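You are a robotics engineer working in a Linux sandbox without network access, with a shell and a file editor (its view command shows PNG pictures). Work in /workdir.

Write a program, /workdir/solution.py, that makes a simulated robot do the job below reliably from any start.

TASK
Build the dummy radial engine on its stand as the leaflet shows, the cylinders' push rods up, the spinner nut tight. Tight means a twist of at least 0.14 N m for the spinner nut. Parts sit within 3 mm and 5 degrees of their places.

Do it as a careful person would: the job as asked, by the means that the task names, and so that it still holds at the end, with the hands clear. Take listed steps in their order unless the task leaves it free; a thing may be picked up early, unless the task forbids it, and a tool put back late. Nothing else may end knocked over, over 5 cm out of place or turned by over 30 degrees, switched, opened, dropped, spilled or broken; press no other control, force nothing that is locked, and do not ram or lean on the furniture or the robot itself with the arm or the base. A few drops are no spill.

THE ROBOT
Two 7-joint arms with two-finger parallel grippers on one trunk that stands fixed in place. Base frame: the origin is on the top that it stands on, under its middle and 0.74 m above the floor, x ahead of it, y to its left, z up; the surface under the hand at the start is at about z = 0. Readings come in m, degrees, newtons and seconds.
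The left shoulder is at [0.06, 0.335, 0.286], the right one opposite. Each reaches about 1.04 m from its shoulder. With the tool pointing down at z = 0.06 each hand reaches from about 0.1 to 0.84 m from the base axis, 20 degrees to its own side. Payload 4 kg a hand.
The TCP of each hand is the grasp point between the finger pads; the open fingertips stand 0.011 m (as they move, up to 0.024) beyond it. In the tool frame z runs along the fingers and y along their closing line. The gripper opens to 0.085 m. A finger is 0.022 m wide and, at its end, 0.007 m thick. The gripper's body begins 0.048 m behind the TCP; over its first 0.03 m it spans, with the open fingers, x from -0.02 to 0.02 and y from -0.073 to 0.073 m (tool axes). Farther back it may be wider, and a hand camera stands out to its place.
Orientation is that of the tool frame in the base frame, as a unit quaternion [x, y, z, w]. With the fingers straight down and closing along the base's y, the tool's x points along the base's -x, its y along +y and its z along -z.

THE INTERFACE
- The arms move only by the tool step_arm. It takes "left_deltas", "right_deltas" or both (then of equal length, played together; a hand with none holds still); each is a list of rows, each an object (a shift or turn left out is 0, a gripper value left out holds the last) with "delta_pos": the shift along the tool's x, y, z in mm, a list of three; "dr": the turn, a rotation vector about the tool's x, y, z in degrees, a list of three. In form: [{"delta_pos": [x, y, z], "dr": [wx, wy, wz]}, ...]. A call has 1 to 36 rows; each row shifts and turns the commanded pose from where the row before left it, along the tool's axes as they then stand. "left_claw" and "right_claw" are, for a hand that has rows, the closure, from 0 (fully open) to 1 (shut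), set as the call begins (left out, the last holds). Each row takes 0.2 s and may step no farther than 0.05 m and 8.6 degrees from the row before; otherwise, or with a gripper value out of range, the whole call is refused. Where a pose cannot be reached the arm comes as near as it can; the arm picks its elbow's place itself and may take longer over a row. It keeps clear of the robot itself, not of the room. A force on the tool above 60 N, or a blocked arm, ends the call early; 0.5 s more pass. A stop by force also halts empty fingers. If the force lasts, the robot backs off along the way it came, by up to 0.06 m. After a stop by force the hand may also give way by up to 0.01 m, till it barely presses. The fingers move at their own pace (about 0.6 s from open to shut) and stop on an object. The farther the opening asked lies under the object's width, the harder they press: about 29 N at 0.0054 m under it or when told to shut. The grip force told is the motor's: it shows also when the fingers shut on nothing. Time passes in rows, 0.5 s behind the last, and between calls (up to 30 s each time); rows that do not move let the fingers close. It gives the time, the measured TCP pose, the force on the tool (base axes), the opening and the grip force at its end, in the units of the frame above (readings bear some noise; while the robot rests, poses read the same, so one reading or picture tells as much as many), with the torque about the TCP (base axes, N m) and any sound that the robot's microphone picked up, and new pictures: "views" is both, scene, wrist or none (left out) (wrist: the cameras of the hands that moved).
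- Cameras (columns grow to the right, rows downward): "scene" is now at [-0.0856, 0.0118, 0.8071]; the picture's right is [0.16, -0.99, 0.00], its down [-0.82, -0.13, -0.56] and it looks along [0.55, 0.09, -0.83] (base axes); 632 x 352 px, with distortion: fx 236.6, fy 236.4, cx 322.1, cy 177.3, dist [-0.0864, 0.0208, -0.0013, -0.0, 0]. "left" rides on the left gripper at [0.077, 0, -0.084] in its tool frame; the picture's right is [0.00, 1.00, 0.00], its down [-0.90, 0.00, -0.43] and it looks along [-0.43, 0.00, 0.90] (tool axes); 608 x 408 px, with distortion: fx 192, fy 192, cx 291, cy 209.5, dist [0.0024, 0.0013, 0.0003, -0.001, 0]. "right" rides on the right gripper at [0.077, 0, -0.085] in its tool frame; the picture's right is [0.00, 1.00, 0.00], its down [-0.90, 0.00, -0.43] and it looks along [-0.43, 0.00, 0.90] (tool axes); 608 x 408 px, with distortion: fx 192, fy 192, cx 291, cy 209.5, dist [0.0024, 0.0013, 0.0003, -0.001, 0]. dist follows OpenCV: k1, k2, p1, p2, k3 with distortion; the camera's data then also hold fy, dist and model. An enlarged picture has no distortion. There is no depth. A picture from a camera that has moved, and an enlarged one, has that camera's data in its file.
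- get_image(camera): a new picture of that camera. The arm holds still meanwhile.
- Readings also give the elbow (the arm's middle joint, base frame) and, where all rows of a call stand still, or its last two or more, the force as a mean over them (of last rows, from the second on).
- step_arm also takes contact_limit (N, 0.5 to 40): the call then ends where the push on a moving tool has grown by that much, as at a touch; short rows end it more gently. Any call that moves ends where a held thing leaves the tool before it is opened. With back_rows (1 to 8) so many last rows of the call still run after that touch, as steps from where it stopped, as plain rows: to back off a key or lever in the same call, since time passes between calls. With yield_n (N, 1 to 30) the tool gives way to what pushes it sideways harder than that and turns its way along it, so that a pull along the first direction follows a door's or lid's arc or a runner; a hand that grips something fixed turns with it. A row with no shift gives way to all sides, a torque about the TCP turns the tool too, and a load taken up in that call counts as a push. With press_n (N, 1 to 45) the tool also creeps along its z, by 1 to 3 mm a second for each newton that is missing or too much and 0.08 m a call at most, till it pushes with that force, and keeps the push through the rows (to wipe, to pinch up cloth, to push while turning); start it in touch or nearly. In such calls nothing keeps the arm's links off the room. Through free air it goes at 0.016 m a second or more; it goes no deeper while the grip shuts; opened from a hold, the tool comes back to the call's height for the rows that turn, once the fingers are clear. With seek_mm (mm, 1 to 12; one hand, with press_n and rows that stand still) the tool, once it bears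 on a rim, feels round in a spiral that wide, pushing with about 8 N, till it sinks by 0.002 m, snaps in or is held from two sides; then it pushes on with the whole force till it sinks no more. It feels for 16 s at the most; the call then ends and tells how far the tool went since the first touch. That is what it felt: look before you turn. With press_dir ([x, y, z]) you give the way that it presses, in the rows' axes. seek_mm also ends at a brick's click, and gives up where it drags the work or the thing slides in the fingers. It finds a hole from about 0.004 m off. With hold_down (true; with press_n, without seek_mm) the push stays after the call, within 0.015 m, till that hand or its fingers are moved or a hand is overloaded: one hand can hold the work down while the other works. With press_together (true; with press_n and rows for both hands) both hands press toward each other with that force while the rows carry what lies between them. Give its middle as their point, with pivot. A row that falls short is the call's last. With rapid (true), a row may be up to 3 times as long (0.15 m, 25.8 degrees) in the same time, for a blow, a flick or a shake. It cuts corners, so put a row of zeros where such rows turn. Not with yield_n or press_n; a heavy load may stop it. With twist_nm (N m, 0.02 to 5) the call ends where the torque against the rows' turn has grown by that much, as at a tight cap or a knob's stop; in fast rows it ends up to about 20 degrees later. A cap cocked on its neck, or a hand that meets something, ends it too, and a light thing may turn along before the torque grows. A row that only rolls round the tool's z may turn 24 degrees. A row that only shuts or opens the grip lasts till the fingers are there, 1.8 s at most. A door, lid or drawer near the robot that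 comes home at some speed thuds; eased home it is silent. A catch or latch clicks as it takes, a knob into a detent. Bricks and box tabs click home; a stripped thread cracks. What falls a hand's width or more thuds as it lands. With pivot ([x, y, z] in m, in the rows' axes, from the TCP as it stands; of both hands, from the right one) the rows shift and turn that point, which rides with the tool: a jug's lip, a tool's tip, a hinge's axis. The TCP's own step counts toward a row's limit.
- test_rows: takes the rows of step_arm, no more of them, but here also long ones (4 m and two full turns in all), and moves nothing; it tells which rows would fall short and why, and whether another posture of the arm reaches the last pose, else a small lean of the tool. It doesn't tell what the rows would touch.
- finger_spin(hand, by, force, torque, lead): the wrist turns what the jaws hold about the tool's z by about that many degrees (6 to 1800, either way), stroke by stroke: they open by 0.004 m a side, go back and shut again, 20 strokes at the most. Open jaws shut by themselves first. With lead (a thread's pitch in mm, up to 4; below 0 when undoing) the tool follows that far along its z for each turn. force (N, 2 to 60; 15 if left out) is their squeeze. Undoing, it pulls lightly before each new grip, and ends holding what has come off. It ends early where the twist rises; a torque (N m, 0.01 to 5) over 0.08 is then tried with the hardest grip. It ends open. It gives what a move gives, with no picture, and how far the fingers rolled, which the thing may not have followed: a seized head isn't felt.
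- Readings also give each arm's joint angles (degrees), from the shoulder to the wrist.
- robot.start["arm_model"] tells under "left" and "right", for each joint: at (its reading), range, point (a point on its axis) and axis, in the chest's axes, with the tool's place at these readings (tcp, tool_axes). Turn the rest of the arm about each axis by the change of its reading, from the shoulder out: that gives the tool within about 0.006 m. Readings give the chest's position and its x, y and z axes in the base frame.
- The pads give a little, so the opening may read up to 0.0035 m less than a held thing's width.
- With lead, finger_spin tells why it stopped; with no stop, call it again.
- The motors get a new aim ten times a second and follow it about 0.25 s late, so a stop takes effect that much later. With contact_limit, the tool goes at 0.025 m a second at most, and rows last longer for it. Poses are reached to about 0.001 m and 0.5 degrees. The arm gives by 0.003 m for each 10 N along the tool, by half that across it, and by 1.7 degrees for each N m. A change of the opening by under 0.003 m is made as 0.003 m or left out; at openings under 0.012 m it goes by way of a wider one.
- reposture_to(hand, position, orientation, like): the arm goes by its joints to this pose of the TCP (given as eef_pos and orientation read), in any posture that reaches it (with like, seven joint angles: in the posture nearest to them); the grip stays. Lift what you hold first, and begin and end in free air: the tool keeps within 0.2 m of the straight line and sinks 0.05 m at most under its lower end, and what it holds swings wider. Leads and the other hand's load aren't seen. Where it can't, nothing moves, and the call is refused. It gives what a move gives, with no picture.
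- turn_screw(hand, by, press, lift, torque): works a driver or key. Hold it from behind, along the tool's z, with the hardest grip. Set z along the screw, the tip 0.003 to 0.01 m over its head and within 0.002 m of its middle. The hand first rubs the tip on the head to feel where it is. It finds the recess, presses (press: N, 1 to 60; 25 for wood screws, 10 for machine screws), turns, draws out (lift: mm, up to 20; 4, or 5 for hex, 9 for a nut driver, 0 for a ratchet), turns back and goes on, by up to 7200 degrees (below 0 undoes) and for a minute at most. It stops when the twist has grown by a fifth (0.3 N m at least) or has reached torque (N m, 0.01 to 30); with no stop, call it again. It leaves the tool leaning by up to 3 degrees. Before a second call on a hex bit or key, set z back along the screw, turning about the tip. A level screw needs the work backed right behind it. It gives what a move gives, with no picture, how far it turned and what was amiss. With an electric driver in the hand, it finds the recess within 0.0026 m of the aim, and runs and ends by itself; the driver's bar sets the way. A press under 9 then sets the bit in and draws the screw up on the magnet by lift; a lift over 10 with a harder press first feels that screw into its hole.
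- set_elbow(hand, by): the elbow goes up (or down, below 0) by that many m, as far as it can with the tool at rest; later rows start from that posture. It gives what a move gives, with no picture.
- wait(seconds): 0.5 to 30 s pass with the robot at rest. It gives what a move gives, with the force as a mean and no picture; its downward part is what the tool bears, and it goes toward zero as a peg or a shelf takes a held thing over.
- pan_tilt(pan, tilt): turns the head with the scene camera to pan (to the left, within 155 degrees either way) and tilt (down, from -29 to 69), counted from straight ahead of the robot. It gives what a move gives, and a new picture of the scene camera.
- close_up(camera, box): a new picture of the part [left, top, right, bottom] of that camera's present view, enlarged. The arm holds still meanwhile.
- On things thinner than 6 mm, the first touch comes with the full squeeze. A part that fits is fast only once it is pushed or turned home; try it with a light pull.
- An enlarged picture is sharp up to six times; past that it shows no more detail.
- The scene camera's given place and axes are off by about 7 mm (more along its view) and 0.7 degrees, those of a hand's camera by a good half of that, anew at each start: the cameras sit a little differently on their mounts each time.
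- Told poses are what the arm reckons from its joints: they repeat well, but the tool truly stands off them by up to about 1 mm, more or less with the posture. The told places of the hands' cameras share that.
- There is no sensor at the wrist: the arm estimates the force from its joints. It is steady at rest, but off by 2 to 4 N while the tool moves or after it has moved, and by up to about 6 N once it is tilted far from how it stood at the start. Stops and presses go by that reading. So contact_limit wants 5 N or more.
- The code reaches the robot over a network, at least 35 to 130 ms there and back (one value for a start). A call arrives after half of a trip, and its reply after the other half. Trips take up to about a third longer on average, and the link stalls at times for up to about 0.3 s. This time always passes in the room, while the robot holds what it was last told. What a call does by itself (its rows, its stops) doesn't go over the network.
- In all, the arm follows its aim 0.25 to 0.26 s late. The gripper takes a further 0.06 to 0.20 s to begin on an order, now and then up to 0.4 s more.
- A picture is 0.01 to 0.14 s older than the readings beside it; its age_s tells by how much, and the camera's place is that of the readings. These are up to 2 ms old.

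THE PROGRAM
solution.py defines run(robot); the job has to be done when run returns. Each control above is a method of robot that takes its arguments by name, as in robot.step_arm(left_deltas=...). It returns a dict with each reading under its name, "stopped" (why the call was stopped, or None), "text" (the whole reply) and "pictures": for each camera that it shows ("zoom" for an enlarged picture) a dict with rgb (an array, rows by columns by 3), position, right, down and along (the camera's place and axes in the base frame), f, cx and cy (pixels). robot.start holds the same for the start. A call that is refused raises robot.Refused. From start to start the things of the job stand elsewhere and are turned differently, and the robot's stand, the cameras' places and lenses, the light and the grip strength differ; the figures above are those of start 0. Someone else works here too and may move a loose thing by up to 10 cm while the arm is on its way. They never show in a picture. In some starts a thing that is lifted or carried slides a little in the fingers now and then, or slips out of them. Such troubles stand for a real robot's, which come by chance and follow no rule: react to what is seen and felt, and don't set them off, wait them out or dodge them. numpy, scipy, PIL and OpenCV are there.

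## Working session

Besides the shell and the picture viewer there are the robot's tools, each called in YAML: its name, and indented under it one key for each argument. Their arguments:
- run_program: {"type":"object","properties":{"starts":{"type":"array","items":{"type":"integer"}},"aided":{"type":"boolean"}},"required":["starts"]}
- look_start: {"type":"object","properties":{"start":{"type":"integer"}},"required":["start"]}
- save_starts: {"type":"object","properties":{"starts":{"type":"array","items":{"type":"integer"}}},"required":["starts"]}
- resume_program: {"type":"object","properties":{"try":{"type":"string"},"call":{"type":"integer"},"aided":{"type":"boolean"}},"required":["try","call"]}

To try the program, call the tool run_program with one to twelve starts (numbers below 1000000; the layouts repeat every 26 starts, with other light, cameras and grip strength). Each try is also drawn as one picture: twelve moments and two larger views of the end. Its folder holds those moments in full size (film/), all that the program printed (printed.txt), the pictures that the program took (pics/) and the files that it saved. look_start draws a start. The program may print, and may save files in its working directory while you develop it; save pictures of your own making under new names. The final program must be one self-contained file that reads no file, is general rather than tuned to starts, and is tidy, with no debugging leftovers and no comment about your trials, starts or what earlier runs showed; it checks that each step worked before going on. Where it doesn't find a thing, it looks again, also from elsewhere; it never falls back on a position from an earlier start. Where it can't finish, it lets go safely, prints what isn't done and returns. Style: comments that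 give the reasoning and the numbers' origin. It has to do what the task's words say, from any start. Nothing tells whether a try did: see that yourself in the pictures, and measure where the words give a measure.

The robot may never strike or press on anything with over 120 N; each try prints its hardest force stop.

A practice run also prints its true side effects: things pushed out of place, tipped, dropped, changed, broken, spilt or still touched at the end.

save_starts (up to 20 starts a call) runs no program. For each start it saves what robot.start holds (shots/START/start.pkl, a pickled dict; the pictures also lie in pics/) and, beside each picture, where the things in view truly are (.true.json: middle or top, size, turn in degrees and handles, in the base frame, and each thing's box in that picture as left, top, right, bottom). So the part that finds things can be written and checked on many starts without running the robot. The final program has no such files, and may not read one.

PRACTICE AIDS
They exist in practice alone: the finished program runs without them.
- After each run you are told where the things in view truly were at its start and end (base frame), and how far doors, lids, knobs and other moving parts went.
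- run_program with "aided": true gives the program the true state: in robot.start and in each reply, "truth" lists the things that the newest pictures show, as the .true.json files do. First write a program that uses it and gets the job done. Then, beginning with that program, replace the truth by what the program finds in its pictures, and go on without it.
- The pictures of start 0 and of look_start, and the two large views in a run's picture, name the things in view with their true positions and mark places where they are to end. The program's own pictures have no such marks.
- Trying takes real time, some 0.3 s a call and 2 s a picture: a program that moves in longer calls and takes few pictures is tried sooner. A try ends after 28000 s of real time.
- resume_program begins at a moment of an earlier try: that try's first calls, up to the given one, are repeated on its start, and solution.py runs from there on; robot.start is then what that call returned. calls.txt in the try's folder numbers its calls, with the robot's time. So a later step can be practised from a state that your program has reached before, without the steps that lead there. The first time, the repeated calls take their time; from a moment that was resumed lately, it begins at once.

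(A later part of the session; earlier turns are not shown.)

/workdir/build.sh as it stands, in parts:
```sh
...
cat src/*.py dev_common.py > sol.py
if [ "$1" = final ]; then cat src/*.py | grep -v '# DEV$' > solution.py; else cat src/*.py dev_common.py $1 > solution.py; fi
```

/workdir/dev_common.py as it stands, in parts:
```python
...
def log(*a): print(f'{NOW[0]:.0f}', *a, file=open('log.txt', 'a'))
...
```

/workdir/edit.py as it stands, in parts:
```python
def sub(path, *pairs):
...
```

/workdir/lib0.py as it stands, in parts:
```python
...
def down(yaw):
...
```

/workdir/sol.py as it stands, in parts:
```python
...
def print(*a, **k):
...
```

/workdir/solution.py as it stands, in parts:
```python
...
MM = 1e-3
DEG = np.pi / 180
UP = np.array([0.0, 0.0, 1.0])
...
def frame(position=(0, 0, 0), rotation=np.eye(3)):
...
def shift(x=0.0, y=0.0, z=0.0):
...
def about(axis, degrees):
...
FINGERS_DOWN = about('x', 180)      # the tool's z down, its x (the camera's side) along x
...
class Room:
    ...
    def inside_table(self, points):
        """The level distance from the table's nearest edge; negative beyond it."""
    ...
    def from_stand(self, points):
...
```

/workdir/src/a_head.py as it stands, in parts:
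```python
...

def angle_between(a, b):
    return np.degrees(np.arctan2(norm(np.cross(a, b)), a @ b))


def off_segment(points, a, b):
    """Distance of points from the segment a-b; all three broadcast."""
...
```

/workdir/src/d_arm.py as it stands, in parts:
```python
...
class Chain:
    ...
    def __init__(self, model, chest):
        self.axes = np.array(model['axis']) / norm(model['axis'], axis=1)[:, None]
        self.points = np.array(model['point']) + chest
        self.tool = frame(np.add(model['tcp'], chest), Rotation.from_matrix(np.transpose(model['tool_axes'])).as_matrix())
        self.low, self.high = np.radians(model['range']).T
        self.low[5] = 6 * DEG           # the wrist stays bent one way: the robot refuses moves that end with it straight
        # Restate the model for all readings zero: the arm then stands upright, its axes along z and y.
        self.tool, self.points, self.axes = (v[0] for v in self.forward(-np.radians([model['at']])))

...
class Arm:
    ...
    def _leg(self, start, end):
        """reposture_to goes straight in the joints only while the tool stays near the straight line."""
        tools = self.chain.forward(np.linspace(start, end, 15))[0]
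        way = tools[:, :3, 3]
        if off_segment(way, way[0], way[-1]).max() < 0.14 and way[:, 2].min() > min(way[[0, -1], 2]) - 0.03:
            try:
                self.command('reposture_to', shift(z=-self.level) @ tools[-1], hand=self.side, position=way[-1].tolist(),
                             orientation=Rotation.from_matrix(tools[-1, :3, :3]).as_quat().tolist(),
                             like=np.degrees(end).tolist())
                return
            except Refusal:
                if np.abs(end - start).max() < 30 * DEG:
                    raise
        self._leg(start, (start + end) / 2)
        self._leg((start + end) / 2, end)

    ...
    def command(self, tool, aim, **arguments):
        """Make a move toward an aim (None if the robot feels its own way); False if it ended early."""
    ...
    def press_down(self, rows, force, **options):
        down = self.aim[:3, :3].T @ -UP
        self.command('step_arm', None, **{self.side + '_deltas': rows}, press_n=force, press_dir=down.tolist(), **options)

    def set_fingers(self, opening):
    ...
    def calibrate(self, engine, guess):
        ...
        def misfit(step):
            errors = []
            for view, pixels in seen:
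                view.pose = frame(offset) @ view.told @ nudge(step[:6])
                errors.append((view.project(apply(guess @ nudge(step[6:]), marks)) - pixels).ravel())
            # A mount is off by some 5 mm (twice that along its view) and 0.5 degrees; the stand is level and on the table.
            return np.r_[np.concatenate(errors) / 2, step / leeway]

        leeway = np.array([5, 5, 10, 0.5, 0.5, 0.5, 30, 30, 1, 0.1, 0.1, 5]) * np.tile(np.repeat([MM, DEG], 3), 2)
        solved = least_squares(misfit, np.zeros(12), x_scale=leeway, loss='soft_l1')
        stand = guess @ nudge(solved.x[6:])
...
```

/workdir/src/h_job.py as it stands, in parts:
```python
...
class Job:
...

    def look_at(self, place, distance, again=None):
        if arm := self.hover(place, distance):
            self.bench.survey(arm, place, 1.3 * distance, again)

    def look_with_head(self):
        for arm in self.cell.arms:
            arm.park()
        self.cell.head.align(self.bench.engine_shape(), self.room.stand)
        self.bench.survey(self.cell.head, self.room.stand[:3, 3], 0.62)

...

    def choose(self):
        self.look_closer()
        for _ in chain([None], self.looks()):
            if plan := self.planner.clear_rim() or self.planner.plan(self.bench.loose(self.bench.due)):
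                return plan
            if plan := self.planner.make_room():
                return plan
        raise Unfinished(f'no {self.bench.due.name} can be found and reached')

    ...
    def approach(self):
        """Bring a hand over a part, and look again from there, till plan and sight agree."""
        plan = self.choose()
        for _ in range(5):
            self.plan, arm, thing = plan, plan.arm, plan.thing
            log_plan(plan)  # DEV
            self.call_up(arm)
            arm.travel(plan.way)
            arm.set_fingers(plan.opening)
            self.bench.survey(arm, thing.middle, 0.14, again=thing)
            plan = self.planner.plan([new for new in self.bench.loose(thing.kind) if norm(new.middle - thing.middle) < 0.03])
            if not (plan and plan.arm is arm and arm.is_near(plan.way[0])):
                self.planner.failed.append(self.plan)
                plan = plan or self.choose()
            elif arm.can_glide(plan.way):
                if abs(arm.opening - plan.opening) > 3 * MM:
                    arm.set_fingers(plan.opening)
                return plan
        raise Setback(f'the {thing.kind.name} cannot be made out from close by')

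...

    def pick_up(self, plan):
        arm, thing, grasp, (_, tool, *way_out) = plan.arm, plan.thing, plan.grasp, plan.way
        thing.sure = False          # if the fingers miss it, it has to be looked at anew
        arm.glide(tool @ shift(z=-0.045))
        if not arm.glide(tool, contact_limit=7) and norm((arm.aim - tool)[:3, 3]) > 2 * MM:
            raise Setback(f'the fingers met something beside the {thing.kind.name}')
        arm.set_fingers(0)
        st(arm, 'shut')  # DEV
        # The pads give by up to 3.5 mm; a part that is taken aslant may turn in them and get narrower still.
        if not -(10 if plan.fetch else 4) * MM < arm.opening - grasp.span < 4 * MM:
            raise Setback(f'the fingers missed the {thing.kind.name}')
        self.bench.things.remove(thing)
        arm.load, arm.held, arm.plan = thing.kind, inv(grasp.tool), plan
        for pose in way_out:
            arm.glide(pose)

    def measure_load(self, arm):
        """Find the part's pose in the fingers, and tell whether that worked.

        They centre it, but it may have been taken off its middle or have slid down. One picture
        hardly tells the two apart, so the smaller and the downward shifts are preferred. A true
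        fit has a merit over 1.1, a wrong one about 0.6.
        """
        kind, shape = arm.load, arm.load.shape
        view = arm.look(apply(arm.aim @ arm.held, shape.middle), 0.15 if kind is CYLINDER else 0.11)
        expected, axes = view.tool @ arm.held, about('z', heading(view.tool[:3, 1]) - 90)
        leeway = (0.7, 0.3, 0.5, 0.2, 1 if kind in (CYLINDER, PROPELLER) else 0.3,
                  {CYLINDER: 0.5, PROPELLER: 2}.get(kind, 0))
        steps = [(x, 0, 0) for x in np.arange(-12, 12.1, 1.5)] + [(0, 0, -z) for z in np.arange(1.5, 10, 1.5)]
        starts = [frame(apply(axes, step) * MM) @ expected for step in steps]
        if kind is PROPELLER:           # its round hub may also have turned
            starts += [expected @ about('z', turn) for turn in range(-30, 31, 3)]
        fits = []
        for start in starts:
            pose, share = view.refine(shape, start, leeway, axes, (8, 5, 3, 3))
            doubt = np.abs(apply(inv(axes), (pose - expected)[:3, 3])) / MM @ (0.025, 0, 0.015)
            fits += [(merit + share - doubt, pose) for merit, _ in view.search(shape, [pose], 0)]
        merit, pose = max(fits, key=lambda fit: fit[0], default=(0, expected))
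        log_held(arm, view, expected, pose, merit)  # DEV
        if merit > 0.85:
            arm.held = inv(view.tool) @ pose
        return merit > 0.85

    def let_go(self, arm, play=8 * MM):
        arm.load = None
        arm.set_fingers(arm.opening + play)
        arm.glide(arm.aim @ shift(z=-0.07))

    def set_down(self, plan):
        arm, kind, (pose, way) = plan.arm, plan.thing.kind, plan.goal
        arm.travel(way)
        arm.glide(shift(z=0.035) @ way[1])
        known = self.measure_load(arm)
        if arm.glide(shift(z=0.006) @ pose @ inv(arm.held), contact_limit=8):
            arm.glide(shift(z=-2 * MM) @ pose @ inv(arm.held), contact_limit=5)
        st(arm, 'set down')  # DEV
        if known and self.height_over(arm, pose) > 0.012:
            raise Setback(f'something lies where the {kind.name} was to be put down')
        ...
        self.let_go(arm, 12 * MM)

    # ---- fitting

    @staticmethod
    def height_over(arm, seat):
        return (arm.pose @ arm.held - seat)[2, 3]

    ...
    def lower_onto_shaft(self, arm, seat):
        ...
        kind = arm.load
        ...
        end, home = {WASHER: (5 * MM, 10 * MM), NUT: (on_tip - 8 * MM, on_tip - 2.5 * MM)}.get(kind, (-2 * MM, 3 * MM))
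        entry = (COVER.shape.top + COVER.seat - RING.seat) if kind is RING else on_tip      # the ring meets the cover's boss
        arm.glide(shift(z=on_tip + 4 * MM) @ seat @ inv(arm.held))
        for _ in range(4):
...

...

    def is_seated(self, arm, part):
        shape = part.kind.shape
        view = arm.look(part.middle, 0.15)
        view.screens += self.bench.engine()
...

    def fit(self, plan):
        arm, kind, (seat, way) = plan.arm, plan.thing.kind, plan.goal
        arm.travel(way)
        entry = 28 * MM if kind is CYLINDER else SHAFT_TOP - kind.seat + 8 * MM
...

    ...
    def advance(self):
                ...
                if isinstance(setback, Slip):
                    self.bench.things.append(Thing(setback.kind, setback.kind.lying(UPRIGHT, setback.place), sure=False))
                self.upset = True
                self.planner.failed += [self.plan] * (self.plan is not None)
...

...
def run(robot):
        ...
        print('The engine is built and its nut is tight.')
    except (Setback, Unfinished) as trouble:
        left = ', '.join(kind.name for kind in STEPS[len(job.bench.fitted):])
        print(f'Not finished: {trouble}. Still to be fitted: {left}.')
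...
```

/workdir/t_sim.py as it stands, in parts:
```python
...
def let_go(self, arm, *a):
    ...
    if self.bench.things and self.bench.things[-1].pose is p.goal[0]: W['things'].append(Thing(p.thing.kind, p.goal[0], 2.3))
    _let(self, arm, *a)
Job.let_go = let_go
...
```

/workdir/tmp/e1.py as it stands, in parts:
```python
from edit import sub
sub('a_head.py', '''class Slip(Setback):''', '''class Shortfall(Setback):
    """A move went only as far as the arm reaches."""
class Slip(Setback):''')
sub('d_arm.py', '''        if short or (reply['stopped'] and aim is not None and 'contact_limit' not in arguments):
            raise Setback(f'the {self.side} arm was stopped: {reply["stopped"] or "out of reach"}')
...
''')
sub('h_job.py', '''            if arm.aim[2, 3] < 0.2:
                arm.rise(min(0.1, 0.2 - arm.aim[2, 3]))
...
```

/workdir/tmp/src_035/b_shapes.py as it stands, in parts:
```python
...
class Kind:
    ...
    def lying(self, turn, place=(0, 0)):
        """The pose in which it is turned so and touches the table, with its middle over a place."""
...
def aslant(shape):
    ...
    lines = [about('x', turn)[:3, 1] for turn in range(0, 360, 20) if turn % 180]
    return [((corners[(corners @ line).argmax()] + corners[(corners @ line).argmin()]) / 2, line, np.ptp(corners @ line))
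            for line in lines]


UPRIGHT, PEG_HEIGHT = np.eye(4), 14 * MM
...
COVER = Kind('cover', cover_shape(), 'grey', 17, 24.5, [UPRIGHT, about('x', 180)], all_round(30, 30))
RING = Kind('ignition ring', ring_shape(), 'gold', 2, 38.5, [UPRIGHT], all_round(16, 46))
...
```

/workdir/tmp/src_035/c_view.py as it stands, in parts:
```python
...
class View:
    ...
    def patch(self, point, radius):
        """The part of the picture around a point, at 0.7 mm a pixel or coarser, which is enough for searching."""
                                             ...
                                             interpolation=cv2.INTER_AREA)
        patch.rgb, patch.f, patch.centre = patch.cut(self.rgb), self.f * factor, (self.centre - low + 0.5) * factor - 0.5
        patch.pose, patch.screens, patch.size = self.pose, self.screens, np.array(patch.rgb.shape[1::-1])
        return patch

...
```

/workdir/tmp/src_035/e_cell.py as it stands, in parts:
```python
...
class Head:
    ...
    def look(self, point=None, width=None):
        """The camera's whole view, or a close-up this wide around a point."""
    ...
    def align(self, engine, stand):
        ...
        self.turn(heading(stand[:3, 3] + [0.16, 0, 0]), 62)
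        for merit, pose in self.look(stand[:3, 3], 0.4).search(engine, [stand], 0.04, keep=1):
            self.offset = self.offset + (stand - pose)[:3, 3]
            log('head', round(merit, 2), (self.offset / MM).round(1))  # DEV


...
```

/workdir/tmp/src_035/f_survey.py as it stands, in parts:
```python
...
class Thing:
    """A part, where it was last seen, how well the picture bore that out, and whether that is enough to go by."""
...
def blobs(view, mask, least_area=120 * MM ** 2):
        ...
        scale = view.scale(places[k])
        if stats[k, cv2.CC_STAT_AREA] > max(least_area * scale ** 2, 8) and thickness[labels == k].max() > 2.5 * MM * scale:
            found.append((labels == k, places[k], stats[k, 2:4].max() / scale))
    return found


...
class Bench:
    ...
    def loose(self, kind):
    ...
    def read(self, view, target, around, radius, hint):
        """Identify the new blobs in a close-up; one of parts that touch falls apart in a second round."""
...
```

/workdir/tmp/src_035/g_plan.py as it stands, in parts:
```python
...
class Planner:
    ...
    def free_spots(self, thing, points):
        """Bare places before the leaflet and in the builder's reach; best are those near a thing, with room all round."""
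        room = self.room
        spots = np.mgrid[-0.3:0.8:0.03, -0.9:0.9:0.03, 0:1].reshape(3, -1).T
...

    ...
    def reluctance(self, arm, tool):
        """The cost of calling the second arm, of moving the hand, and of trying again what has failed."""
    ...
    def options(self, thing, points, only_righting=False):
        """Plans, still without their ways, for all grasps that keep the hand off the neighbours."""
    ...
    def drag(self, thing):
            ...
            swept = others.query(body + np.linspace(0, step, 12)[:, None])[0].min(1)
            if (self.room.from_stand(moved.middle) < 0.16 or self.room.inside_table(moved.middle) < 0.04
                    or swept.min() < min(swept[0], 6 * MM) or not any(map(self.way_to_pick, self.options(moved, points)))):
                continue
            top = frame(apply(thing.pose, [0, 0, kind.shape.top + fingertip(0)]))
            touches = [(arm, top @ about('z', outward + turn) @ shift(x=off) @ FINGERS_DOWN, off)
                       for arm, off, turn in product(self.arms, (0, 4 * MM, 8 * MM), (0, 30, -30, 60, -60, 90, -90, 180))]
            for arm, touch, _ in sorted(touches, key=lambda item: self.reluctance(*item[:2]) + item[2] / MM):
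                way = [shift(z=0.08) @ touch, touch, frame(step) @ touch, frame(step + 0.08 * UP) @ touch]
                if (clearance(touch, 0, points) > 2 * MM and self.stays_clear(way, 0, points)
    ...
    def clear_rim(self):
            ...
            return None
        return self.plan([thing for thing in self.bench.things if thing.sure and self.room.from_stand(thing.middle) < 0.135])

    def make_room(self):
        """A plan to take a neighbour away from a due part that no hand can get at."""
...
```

```bash
cd /workdir && cat > tmp/e2.py <<'EOF'
from edit import sub
sub('b_shapes.py', '''    return [((corners[(corners @ line).argmax()] + corners[(corners @ line).argmin()]) / 2, line, np.ptp(corners @ line))
            for line in lines]
''', '''    ends = [corners[np.argsort(corners @ line)[[0, -1]]] for line in lines]
    return [((low + high) / 2, line, (high - low) @ line) for (low, high), line in zip(ends, lines)]
''')
sub('c_view.py', '''        patch.rgb, patch.f, patch.centre = patch.cut(self.rgb), self.f * factor, (self.centre - low + 0.5) * factor - 0.5
''', '''        patch.rgb, patch.f = patch.cut(self.rgb), self.f * factor
        patch.centre = (self.centre - low + 0.5) * factor - 0.5
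''')
sub('d_arm.py', '''        self.tool = frame(np.add(model['tcp'], chest), Rotation.from_matrix(np.transpose(model['tool_axes'])).as_matrix())
''', '''        turn = Rotation.from_matrix(np.transpose(model['tool_axes']))
        self.tool = frame(np.add(model['tcp'], chest), turn.as_matrix())
''',
'''        self.low[5] = 6 * DEG           # the wrist stays bent one way: the robot refuses moves that end with it straight
''', '''        self.low[5] = 6 * DEG           # the wrist stays bent one way: the robot refuses to go to a straight one
''',
'''                self.command('reposture_to', shift(z=-self.level) @ tools[-1], hand=self.side, position=way[-1].tolist(),
                             orientation=Rotation.from_matrix(tools[-1, :3, :3]).as_quat().tolist(),
                             like=np.degrees(end).tolist())
''', '''                self.command('reposture_to', shift(z=-self.level) @ tools[-1], hand=self.side,
                             position=way[-1].tolist(), like=np.degrees(end).tolist(),
                             orientation=Rotation.from_matrix(tools[-1, :3, :3]).as_quat().tolist())
''',
'''        down = self.aim[:3, :3].T @ -UP
        self.command('step_arm', None, **{self.side + '_deltas': rows}, press_n=force, press_dir=down.tolist(), **options)
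''', '''        down = (self.aim[:3, :3].T @ -UP).tolist()
        self.command('step_arm', None, **{self.side + '_deltas': rows}, press_n=force, press_dir=down, **options)
''',
'''            # A mount is off by some 5 mm (twice that along its view) and 0.5 degrees; the stand is level and on the table.
            return np.r_[np.concatenate(errors) / 2, step / leeway]

''', '''            return np.r_[np.concatenate(errors) / 2, step / leeway]

        # A mount is off by some 5 mm (twice that along its view) and 0.5 degrees; the stand is level and on the table.
''')
sub('f_survey.py', '''        if stats[k, cv2.CC_STAT_AREA] > max(least_area * scale ** 2, 8) and thickness[labels == k].max() > 2.5 * MM * scale:
''', '''        if (stats[k, cv2.CC_STAT_AREA] > max(least_area * scale ** 2, 8)
                and thickness[labels == k].max() > 2.5 * MM * scale):
''')
sub('g_plan.py', '''        """Bare places before the leaflet and in the builder's reach; best are those near a thing, with room all round."""
''', '''        """Bare places before the leaflet and in the builder's reach, the nearest and roomiest first."""
''',
'''            if (self.room.from_stand(moved.middle) < 0.16 or self.room.inside_table(moved.middle) < 0.04
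                    or swept.min() < min(swept[0], 6 * MM) or not any(map(self.way_to_pick, self.options(moved, points)))):
                continue
''', '''            if (self.room.from_stand(moved.middle) < 0.16 or self.room.inside_table(moved.middle) < 0.04
                    or swept.min() < min(swept[0], 6 * MM)
                    or not any(map(self.way_to_pick, self.options(moved, points)))):
                continue
''',
'''            touches = [(arm, top @ about('z', outward + turn) @ shift(x=off) @ FINGERS_DOWN, off)
                       for arm, off, turn in product(self.arms, (0, 4 * MM, 8 * MM), (0, 30, -30, 60, -60, 90, -90, 180))]
            for arm, touch, _ in sorted(touches, key=lambda item: self.reluctance(*item[:2]) + item[2] / MM):
''', '''            touches = [(arm, top @ about('z', outward + turn) @ shift(x=off * MM) @ FINGERS_DOWN, off)
                       for arm, off, turn in product(self.arms, (0, 4, 8), (0, 30, -30, 60, -60, 90, -90, 180))]
            for arm, touch, _ in sorted(touches, key=lambda item: self.reluctance(*item[:2]) + item[2]):
''',
'''        return self.plan([thing for thing in self.bench.things if thing.sure and self.room.from_stand(thing.middle) < 0.135])
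''', '''        return self.plan([thing for thing in self.bench.things
                          if thing.sure and self.room.from_stand(thing.middle) < 0.135])
''')
sub('h_job.py', '''            plan = self.planner.plan([new for new in self.bench.loose(thing.kind) if norm(new.middle - thing.middle) < 0.03])
''', '''            seen = [new for new in self.bench.loose(thing.kind) if norm(new.middle - thing.middle) < 0.03]
            plan = self.planner.plan(seen)
''',
'''        entry = (COVER.shape.top + COVER.seat - RING.seat) if kind is RING else on_tip      # the ring meets the cover's boss
''', '''        entry = COVER.shape.top + COVER.seat - RING.seat if kind is RING else on_tip    # the ring meets the cover's boss
''',
'''                    self.bench.things.append(Thing(setback.kind, setback.kind.lying(UPRIGHT, setback.place), sure=False))
''', '''                    below = setback.kind.lying(UPRIGHT, setback.place)      # where to look for it first
                    self.bench.things.append(Thing(setback.kind, below, sure=False))
''',
'''    def look_at(self, place, distance, again=None):
''', '''    def look_at(self, place, distance, again=None):
        """Bring what is known of the things round a place up to date, from above it."""
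''',
'''    def look_with_head(self):
''', '''    def look_with_head(self):
        """The head is not exact, but with both arms parked it overlooks the whole table."""
''',
'''    def choose(self):
''', '''    def choose(self):
        """The next plan. For as long as there is none, the table is looked at from elsewhere."""
''',
'''    def pick_up(self, plan):
''', '''    def pick_up(self, plan):
        """Go down by feel over the last 45 mm; the width that the fingers stop at tells whether they have the part."""
''',
'''    def set_down(self, plan):
''', '''    def set_down(self, plan):
        """Lower the load onto its free spot till it touches the table."""
''',
'''    def is_seated(self, arm, part):
''', '''    def is_seated(self, arm, part):
        """Whether a close-up shows the part within the task's 3 mm and 5 degrees of its place."""
''',
'''    def fit(self, plan):
''', '''    def fit(self, plan):
        """Put the load on the engine, measuring it in the fingers before each attempt, and check it there."""
''')
EOF
cp -r src tmp/src_pre_tidy; PYTHONPATH=. python tmp/e2.py && ./build.sh final && awk 'length > 120 {print FNR": "$0}' solution.py
cat > tmp/lint.py <<'EOF'
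import ast, re, collections
s = open('solution.py').read(); t = ast.parse(s)
words = collections.Counter(re.findall(r'[A-Za-z_]\w*', re.sub(r'#.*', '', s)))
for n in ast.walk(t):
    if isinstance(n, (ast.FunctionDef, ast.ClassDef)) and words[n.name] < 2: print('unused def', n.name)
    if isinstance(n, (ast.Import, ast.ImportFrom)):
        for a in n.names:
            if words[a.asname or a.name] < 2: print('unused import', a.name)
    if isinstance(n, ast.Attribute) and isinstance(n.ctx, ast.Store) and not any(isinstance(m, ast.Attribute) and m.attr == n.attr and isinstance(m.ctx, ast.Load) for m in ast.walk(t)): print('unused attr', n.attr)
    if isinstance(n, ast.FunctionDef):
        st = {m.id for m in ast.walk(n) if isinstance(m, ast.Name) and isinstance(m.ctx, ast.Store)} | {a.arg for a in n.args.args}
        ld = {m.id for m in ast.walk(n) if isinstance(m, ast.Name) and isinstance(m.ctx, ast.Load)}
        if st - ld - {'_'}: print('unused local', n.name, st - ld - {'_'})
for n in t.body:
    if isinstance(n, ast.Assign):
        for m in ast.walk(n):
            if isinstance(m, ast.Name) and isinstance(m.ctx, ast.Store) and words[m.id] < 2: print('unused global', m.id)
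import builtins
defined = {m.id for m in ast.walk(t) if isinstance(m, ast.Name) and isinstance(m.ctx, ast.Store)} | {n.name for n in ast.walk(t) if isinstance(n, (ast.FunctionDef, ast.ClassDef))} | {a.arg for n in ast.walk(t) if isinstance(n, ast.arguments) for a in n.args + n.kwonlyargs + [x for x in (n.vararg, n.kwarg) if x]} | {a.asname or a.name for n in ast.walk(t) if isinstance(n, (ast.Import, ast.ImportFrom)) for a in n.names} | {n.name for n in ast.walk(t) if isinstance(n, ast.ExceptHandler)} | set(dir(builtins))
print('undefined', {m.id for m in ast.walk(t) if isinstance(m, ast.Name)} - defined)
EOF
python tmp/lint.py
python - <<'EOF'
import sys, numpy as np, importlib.util
def load(paths, name):
    src = ''.join(open(p).read() for p in paths); g = {}; exec(compile(src, name, 'exec'), g); return g
import glob
a = load(sorted(glob.glob('/workdir/tmp/src_pre_tidy/*.py')), 'a'); b = load(['/workdir/solution.py'], 'b')
for g1, g2 in zip(a['NUT'].spare_grips, b['NUT'].spare_grips): print(np.abs(g1[0]-g2[0]).max().round(6), round(g1[2]-g2[2], 9), (g1[0]*1000).round(1), (g2[0]*1000).round(1))
EOF
```

```text
1830:         entry = COVER.shape.top + COVER.seat - RING.seat if kind is RING else on_tip    # the ring meets the cover's boss
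unused def angle_between
unused local align {'merit'}
unused local measure_load {'self'}
unused local let_go {'self'}
undefined set()
0.0 -0.0 [-0.  -1.3 12.5] [-0.  -1.3 12.5]
0.0 0.0 [-0.  -2.7 14.5] [-0.  -2.7 14.5]
0.0 0.0 [-0.  -4.5 15.9] [-0.  -4.5 15.9]
0.0 -0.0 [-0.  -6.  16.5] [-0.  -6.  16.5]
0.0 0.0 [ 0.   6.  16.5] [ 0.   6.  16.5]
0.0 -0.0 [ 0.   4.5 15.9] [ 0.   4.5 15.9]
0.0 0.0 [-0.   2.7 14.5] [-0.   2.7 14.5]
0.0 0.0 [-0.   1.3 12.5] [-0.   1.3 12.5]
0.0 -0.0 [-0.  -1.3 12.5] [-0.  -1.3 12.5]
0.0 0.0 [-0.  -2.7 14.5] [-0.  -2.7 14.5]
0.0 0.0 [-0.  -4.5 15.9] [-0.  -4.5 15.9]
0.0 0.0 [-0.  -6.  16.5] [-0.  -6.  16.5]
0.0 -0.0 [ 0.   6.  16.5] [ 0.   6.  16.5]
0.0 0.0 [ 0.   4.5 15.9] [ 0.   4.5 15.9]
0.0 0.0 [-0.   2.7 14.5] [-0.   2.7 14.5]
0.0 -0.0 [-0.   1.3 12.5] [-0.   1.3 12.5]
```

```bash
cd /workdir && grep -n angle_between dev_common.py t_*.py *.py | grep -v '^sol' | head; cat > tmp/e3.py <<'EOF'
from edit import sub
sub('a_head.py', '''def angle_between(a, b):
    return np.degrees(np.arctan2(norm(np.cross(a, b)), a @ b))


''', '')
sub('e_cell.py', 'for merit, pose in self.look(stand', 'for _, pose in self.look(stand', "log('head', round(merit, 2),", "log('head', round(_, 2),")
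sub('h_job.py', '''    def measure_load(self, arm):''', '''    @staticmethod
    def measure_load(arm):''', '''    def let_go(self, arm, play=8 * MM):''', '''    @staticmethod
    def let_go(arm, play=8 * MM):''',
'''        entry = COVER.shape.top + COVER.seat - RING.seat if kind is RING else on_tip    # the ring meets the cover's boss
''', '''        entry = COVER.shape.top + COVER.seat - RING.seat if kind is RING else on_tip    # a ring meets the cover's boss
''',
'''    except (Setback, Unfinished) as trouble:
''', '''    except Exception as trouble:        # whatever it is, the hands must still be emptied
''')
EOF
PYTHONPATH=. python tmp/e3.py && ./build.sh final && awk 'length > 120 {print FNR": "$0}' solution.py; python tmp/lint.py; grep -n -i -E 'trial|start [0-9]|layout|run[s]? [0-9]|DEV|debug|truth|aided' solution.py; grep -n "measure_load\|let_go" t_sim.py
```

```text
undefined set()
99:Job.measure_load = Job.is_seated = lambda *a: True; Job.square_up = lambda *a: None
100:_let = Job.let_go
101:def let_go(self, arm, *a):
105:Job.let_go = let_go
```

```bash
cd /workdir && sed -n 99,106p t_sim.py && sed -i 's/_let(self, arm/_let(arm/' t_sim.py && timeout 500 python t_sim.py 57 58 0.04 | cut -c1-900; cp solution.py tmp/final_036.py
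```

```text
Job.measure_load = Job.is_seated = lambda *a: True; Job.square_up = lambda *a: None
_let = Job.let_go
def let_go(self, arm, *a):
    p = arm.plan
    if self.bench.things and self.bench.things[-1].pose is p.goal[0]: W['things'].append(Thing(p.thing.kind, p.goal[0], 2.3))
    _let(self, arm, *a)
Job.let_go = let_go
_drag = Job.drag
57 L5 ok odd=0 n=37 t=832 cpu=15 | driv+0F@0.66,0.27 prop(H)DRAG [moved prop [0.29 0.14]] propDRAG cyli+0 [moved cyli [0.41 0.29]] cyli+0 cyli+0 cyli+0 cyli+0 [slip up=0.0 [0.72 0.06]] <cylinder slipped out.> cyli+0 cyli-15 cyli+0F@0.57,0.18 cyli+0 cyli+15FL@0.61,0.11 cyli-30F@0.60,0.09 [slip up=0.0 [0.61 0.14]] <cylinder slipped out.> cyli+0FL@0.63,0.12 cyli-30F@0.63,0.12 cyli+0 cove+0 igni+15 driv+0 prop+15 [slip up=1.0 [0.25 0.11]] <propeller slipped out.> prop+0 wash+45 spin-30F@0.60,0.12 spin+0 [slip up=0.0 [0.52 0.16]] <spinner nut slipped out.> spin-30F@0.60,0.15 spin+0
```

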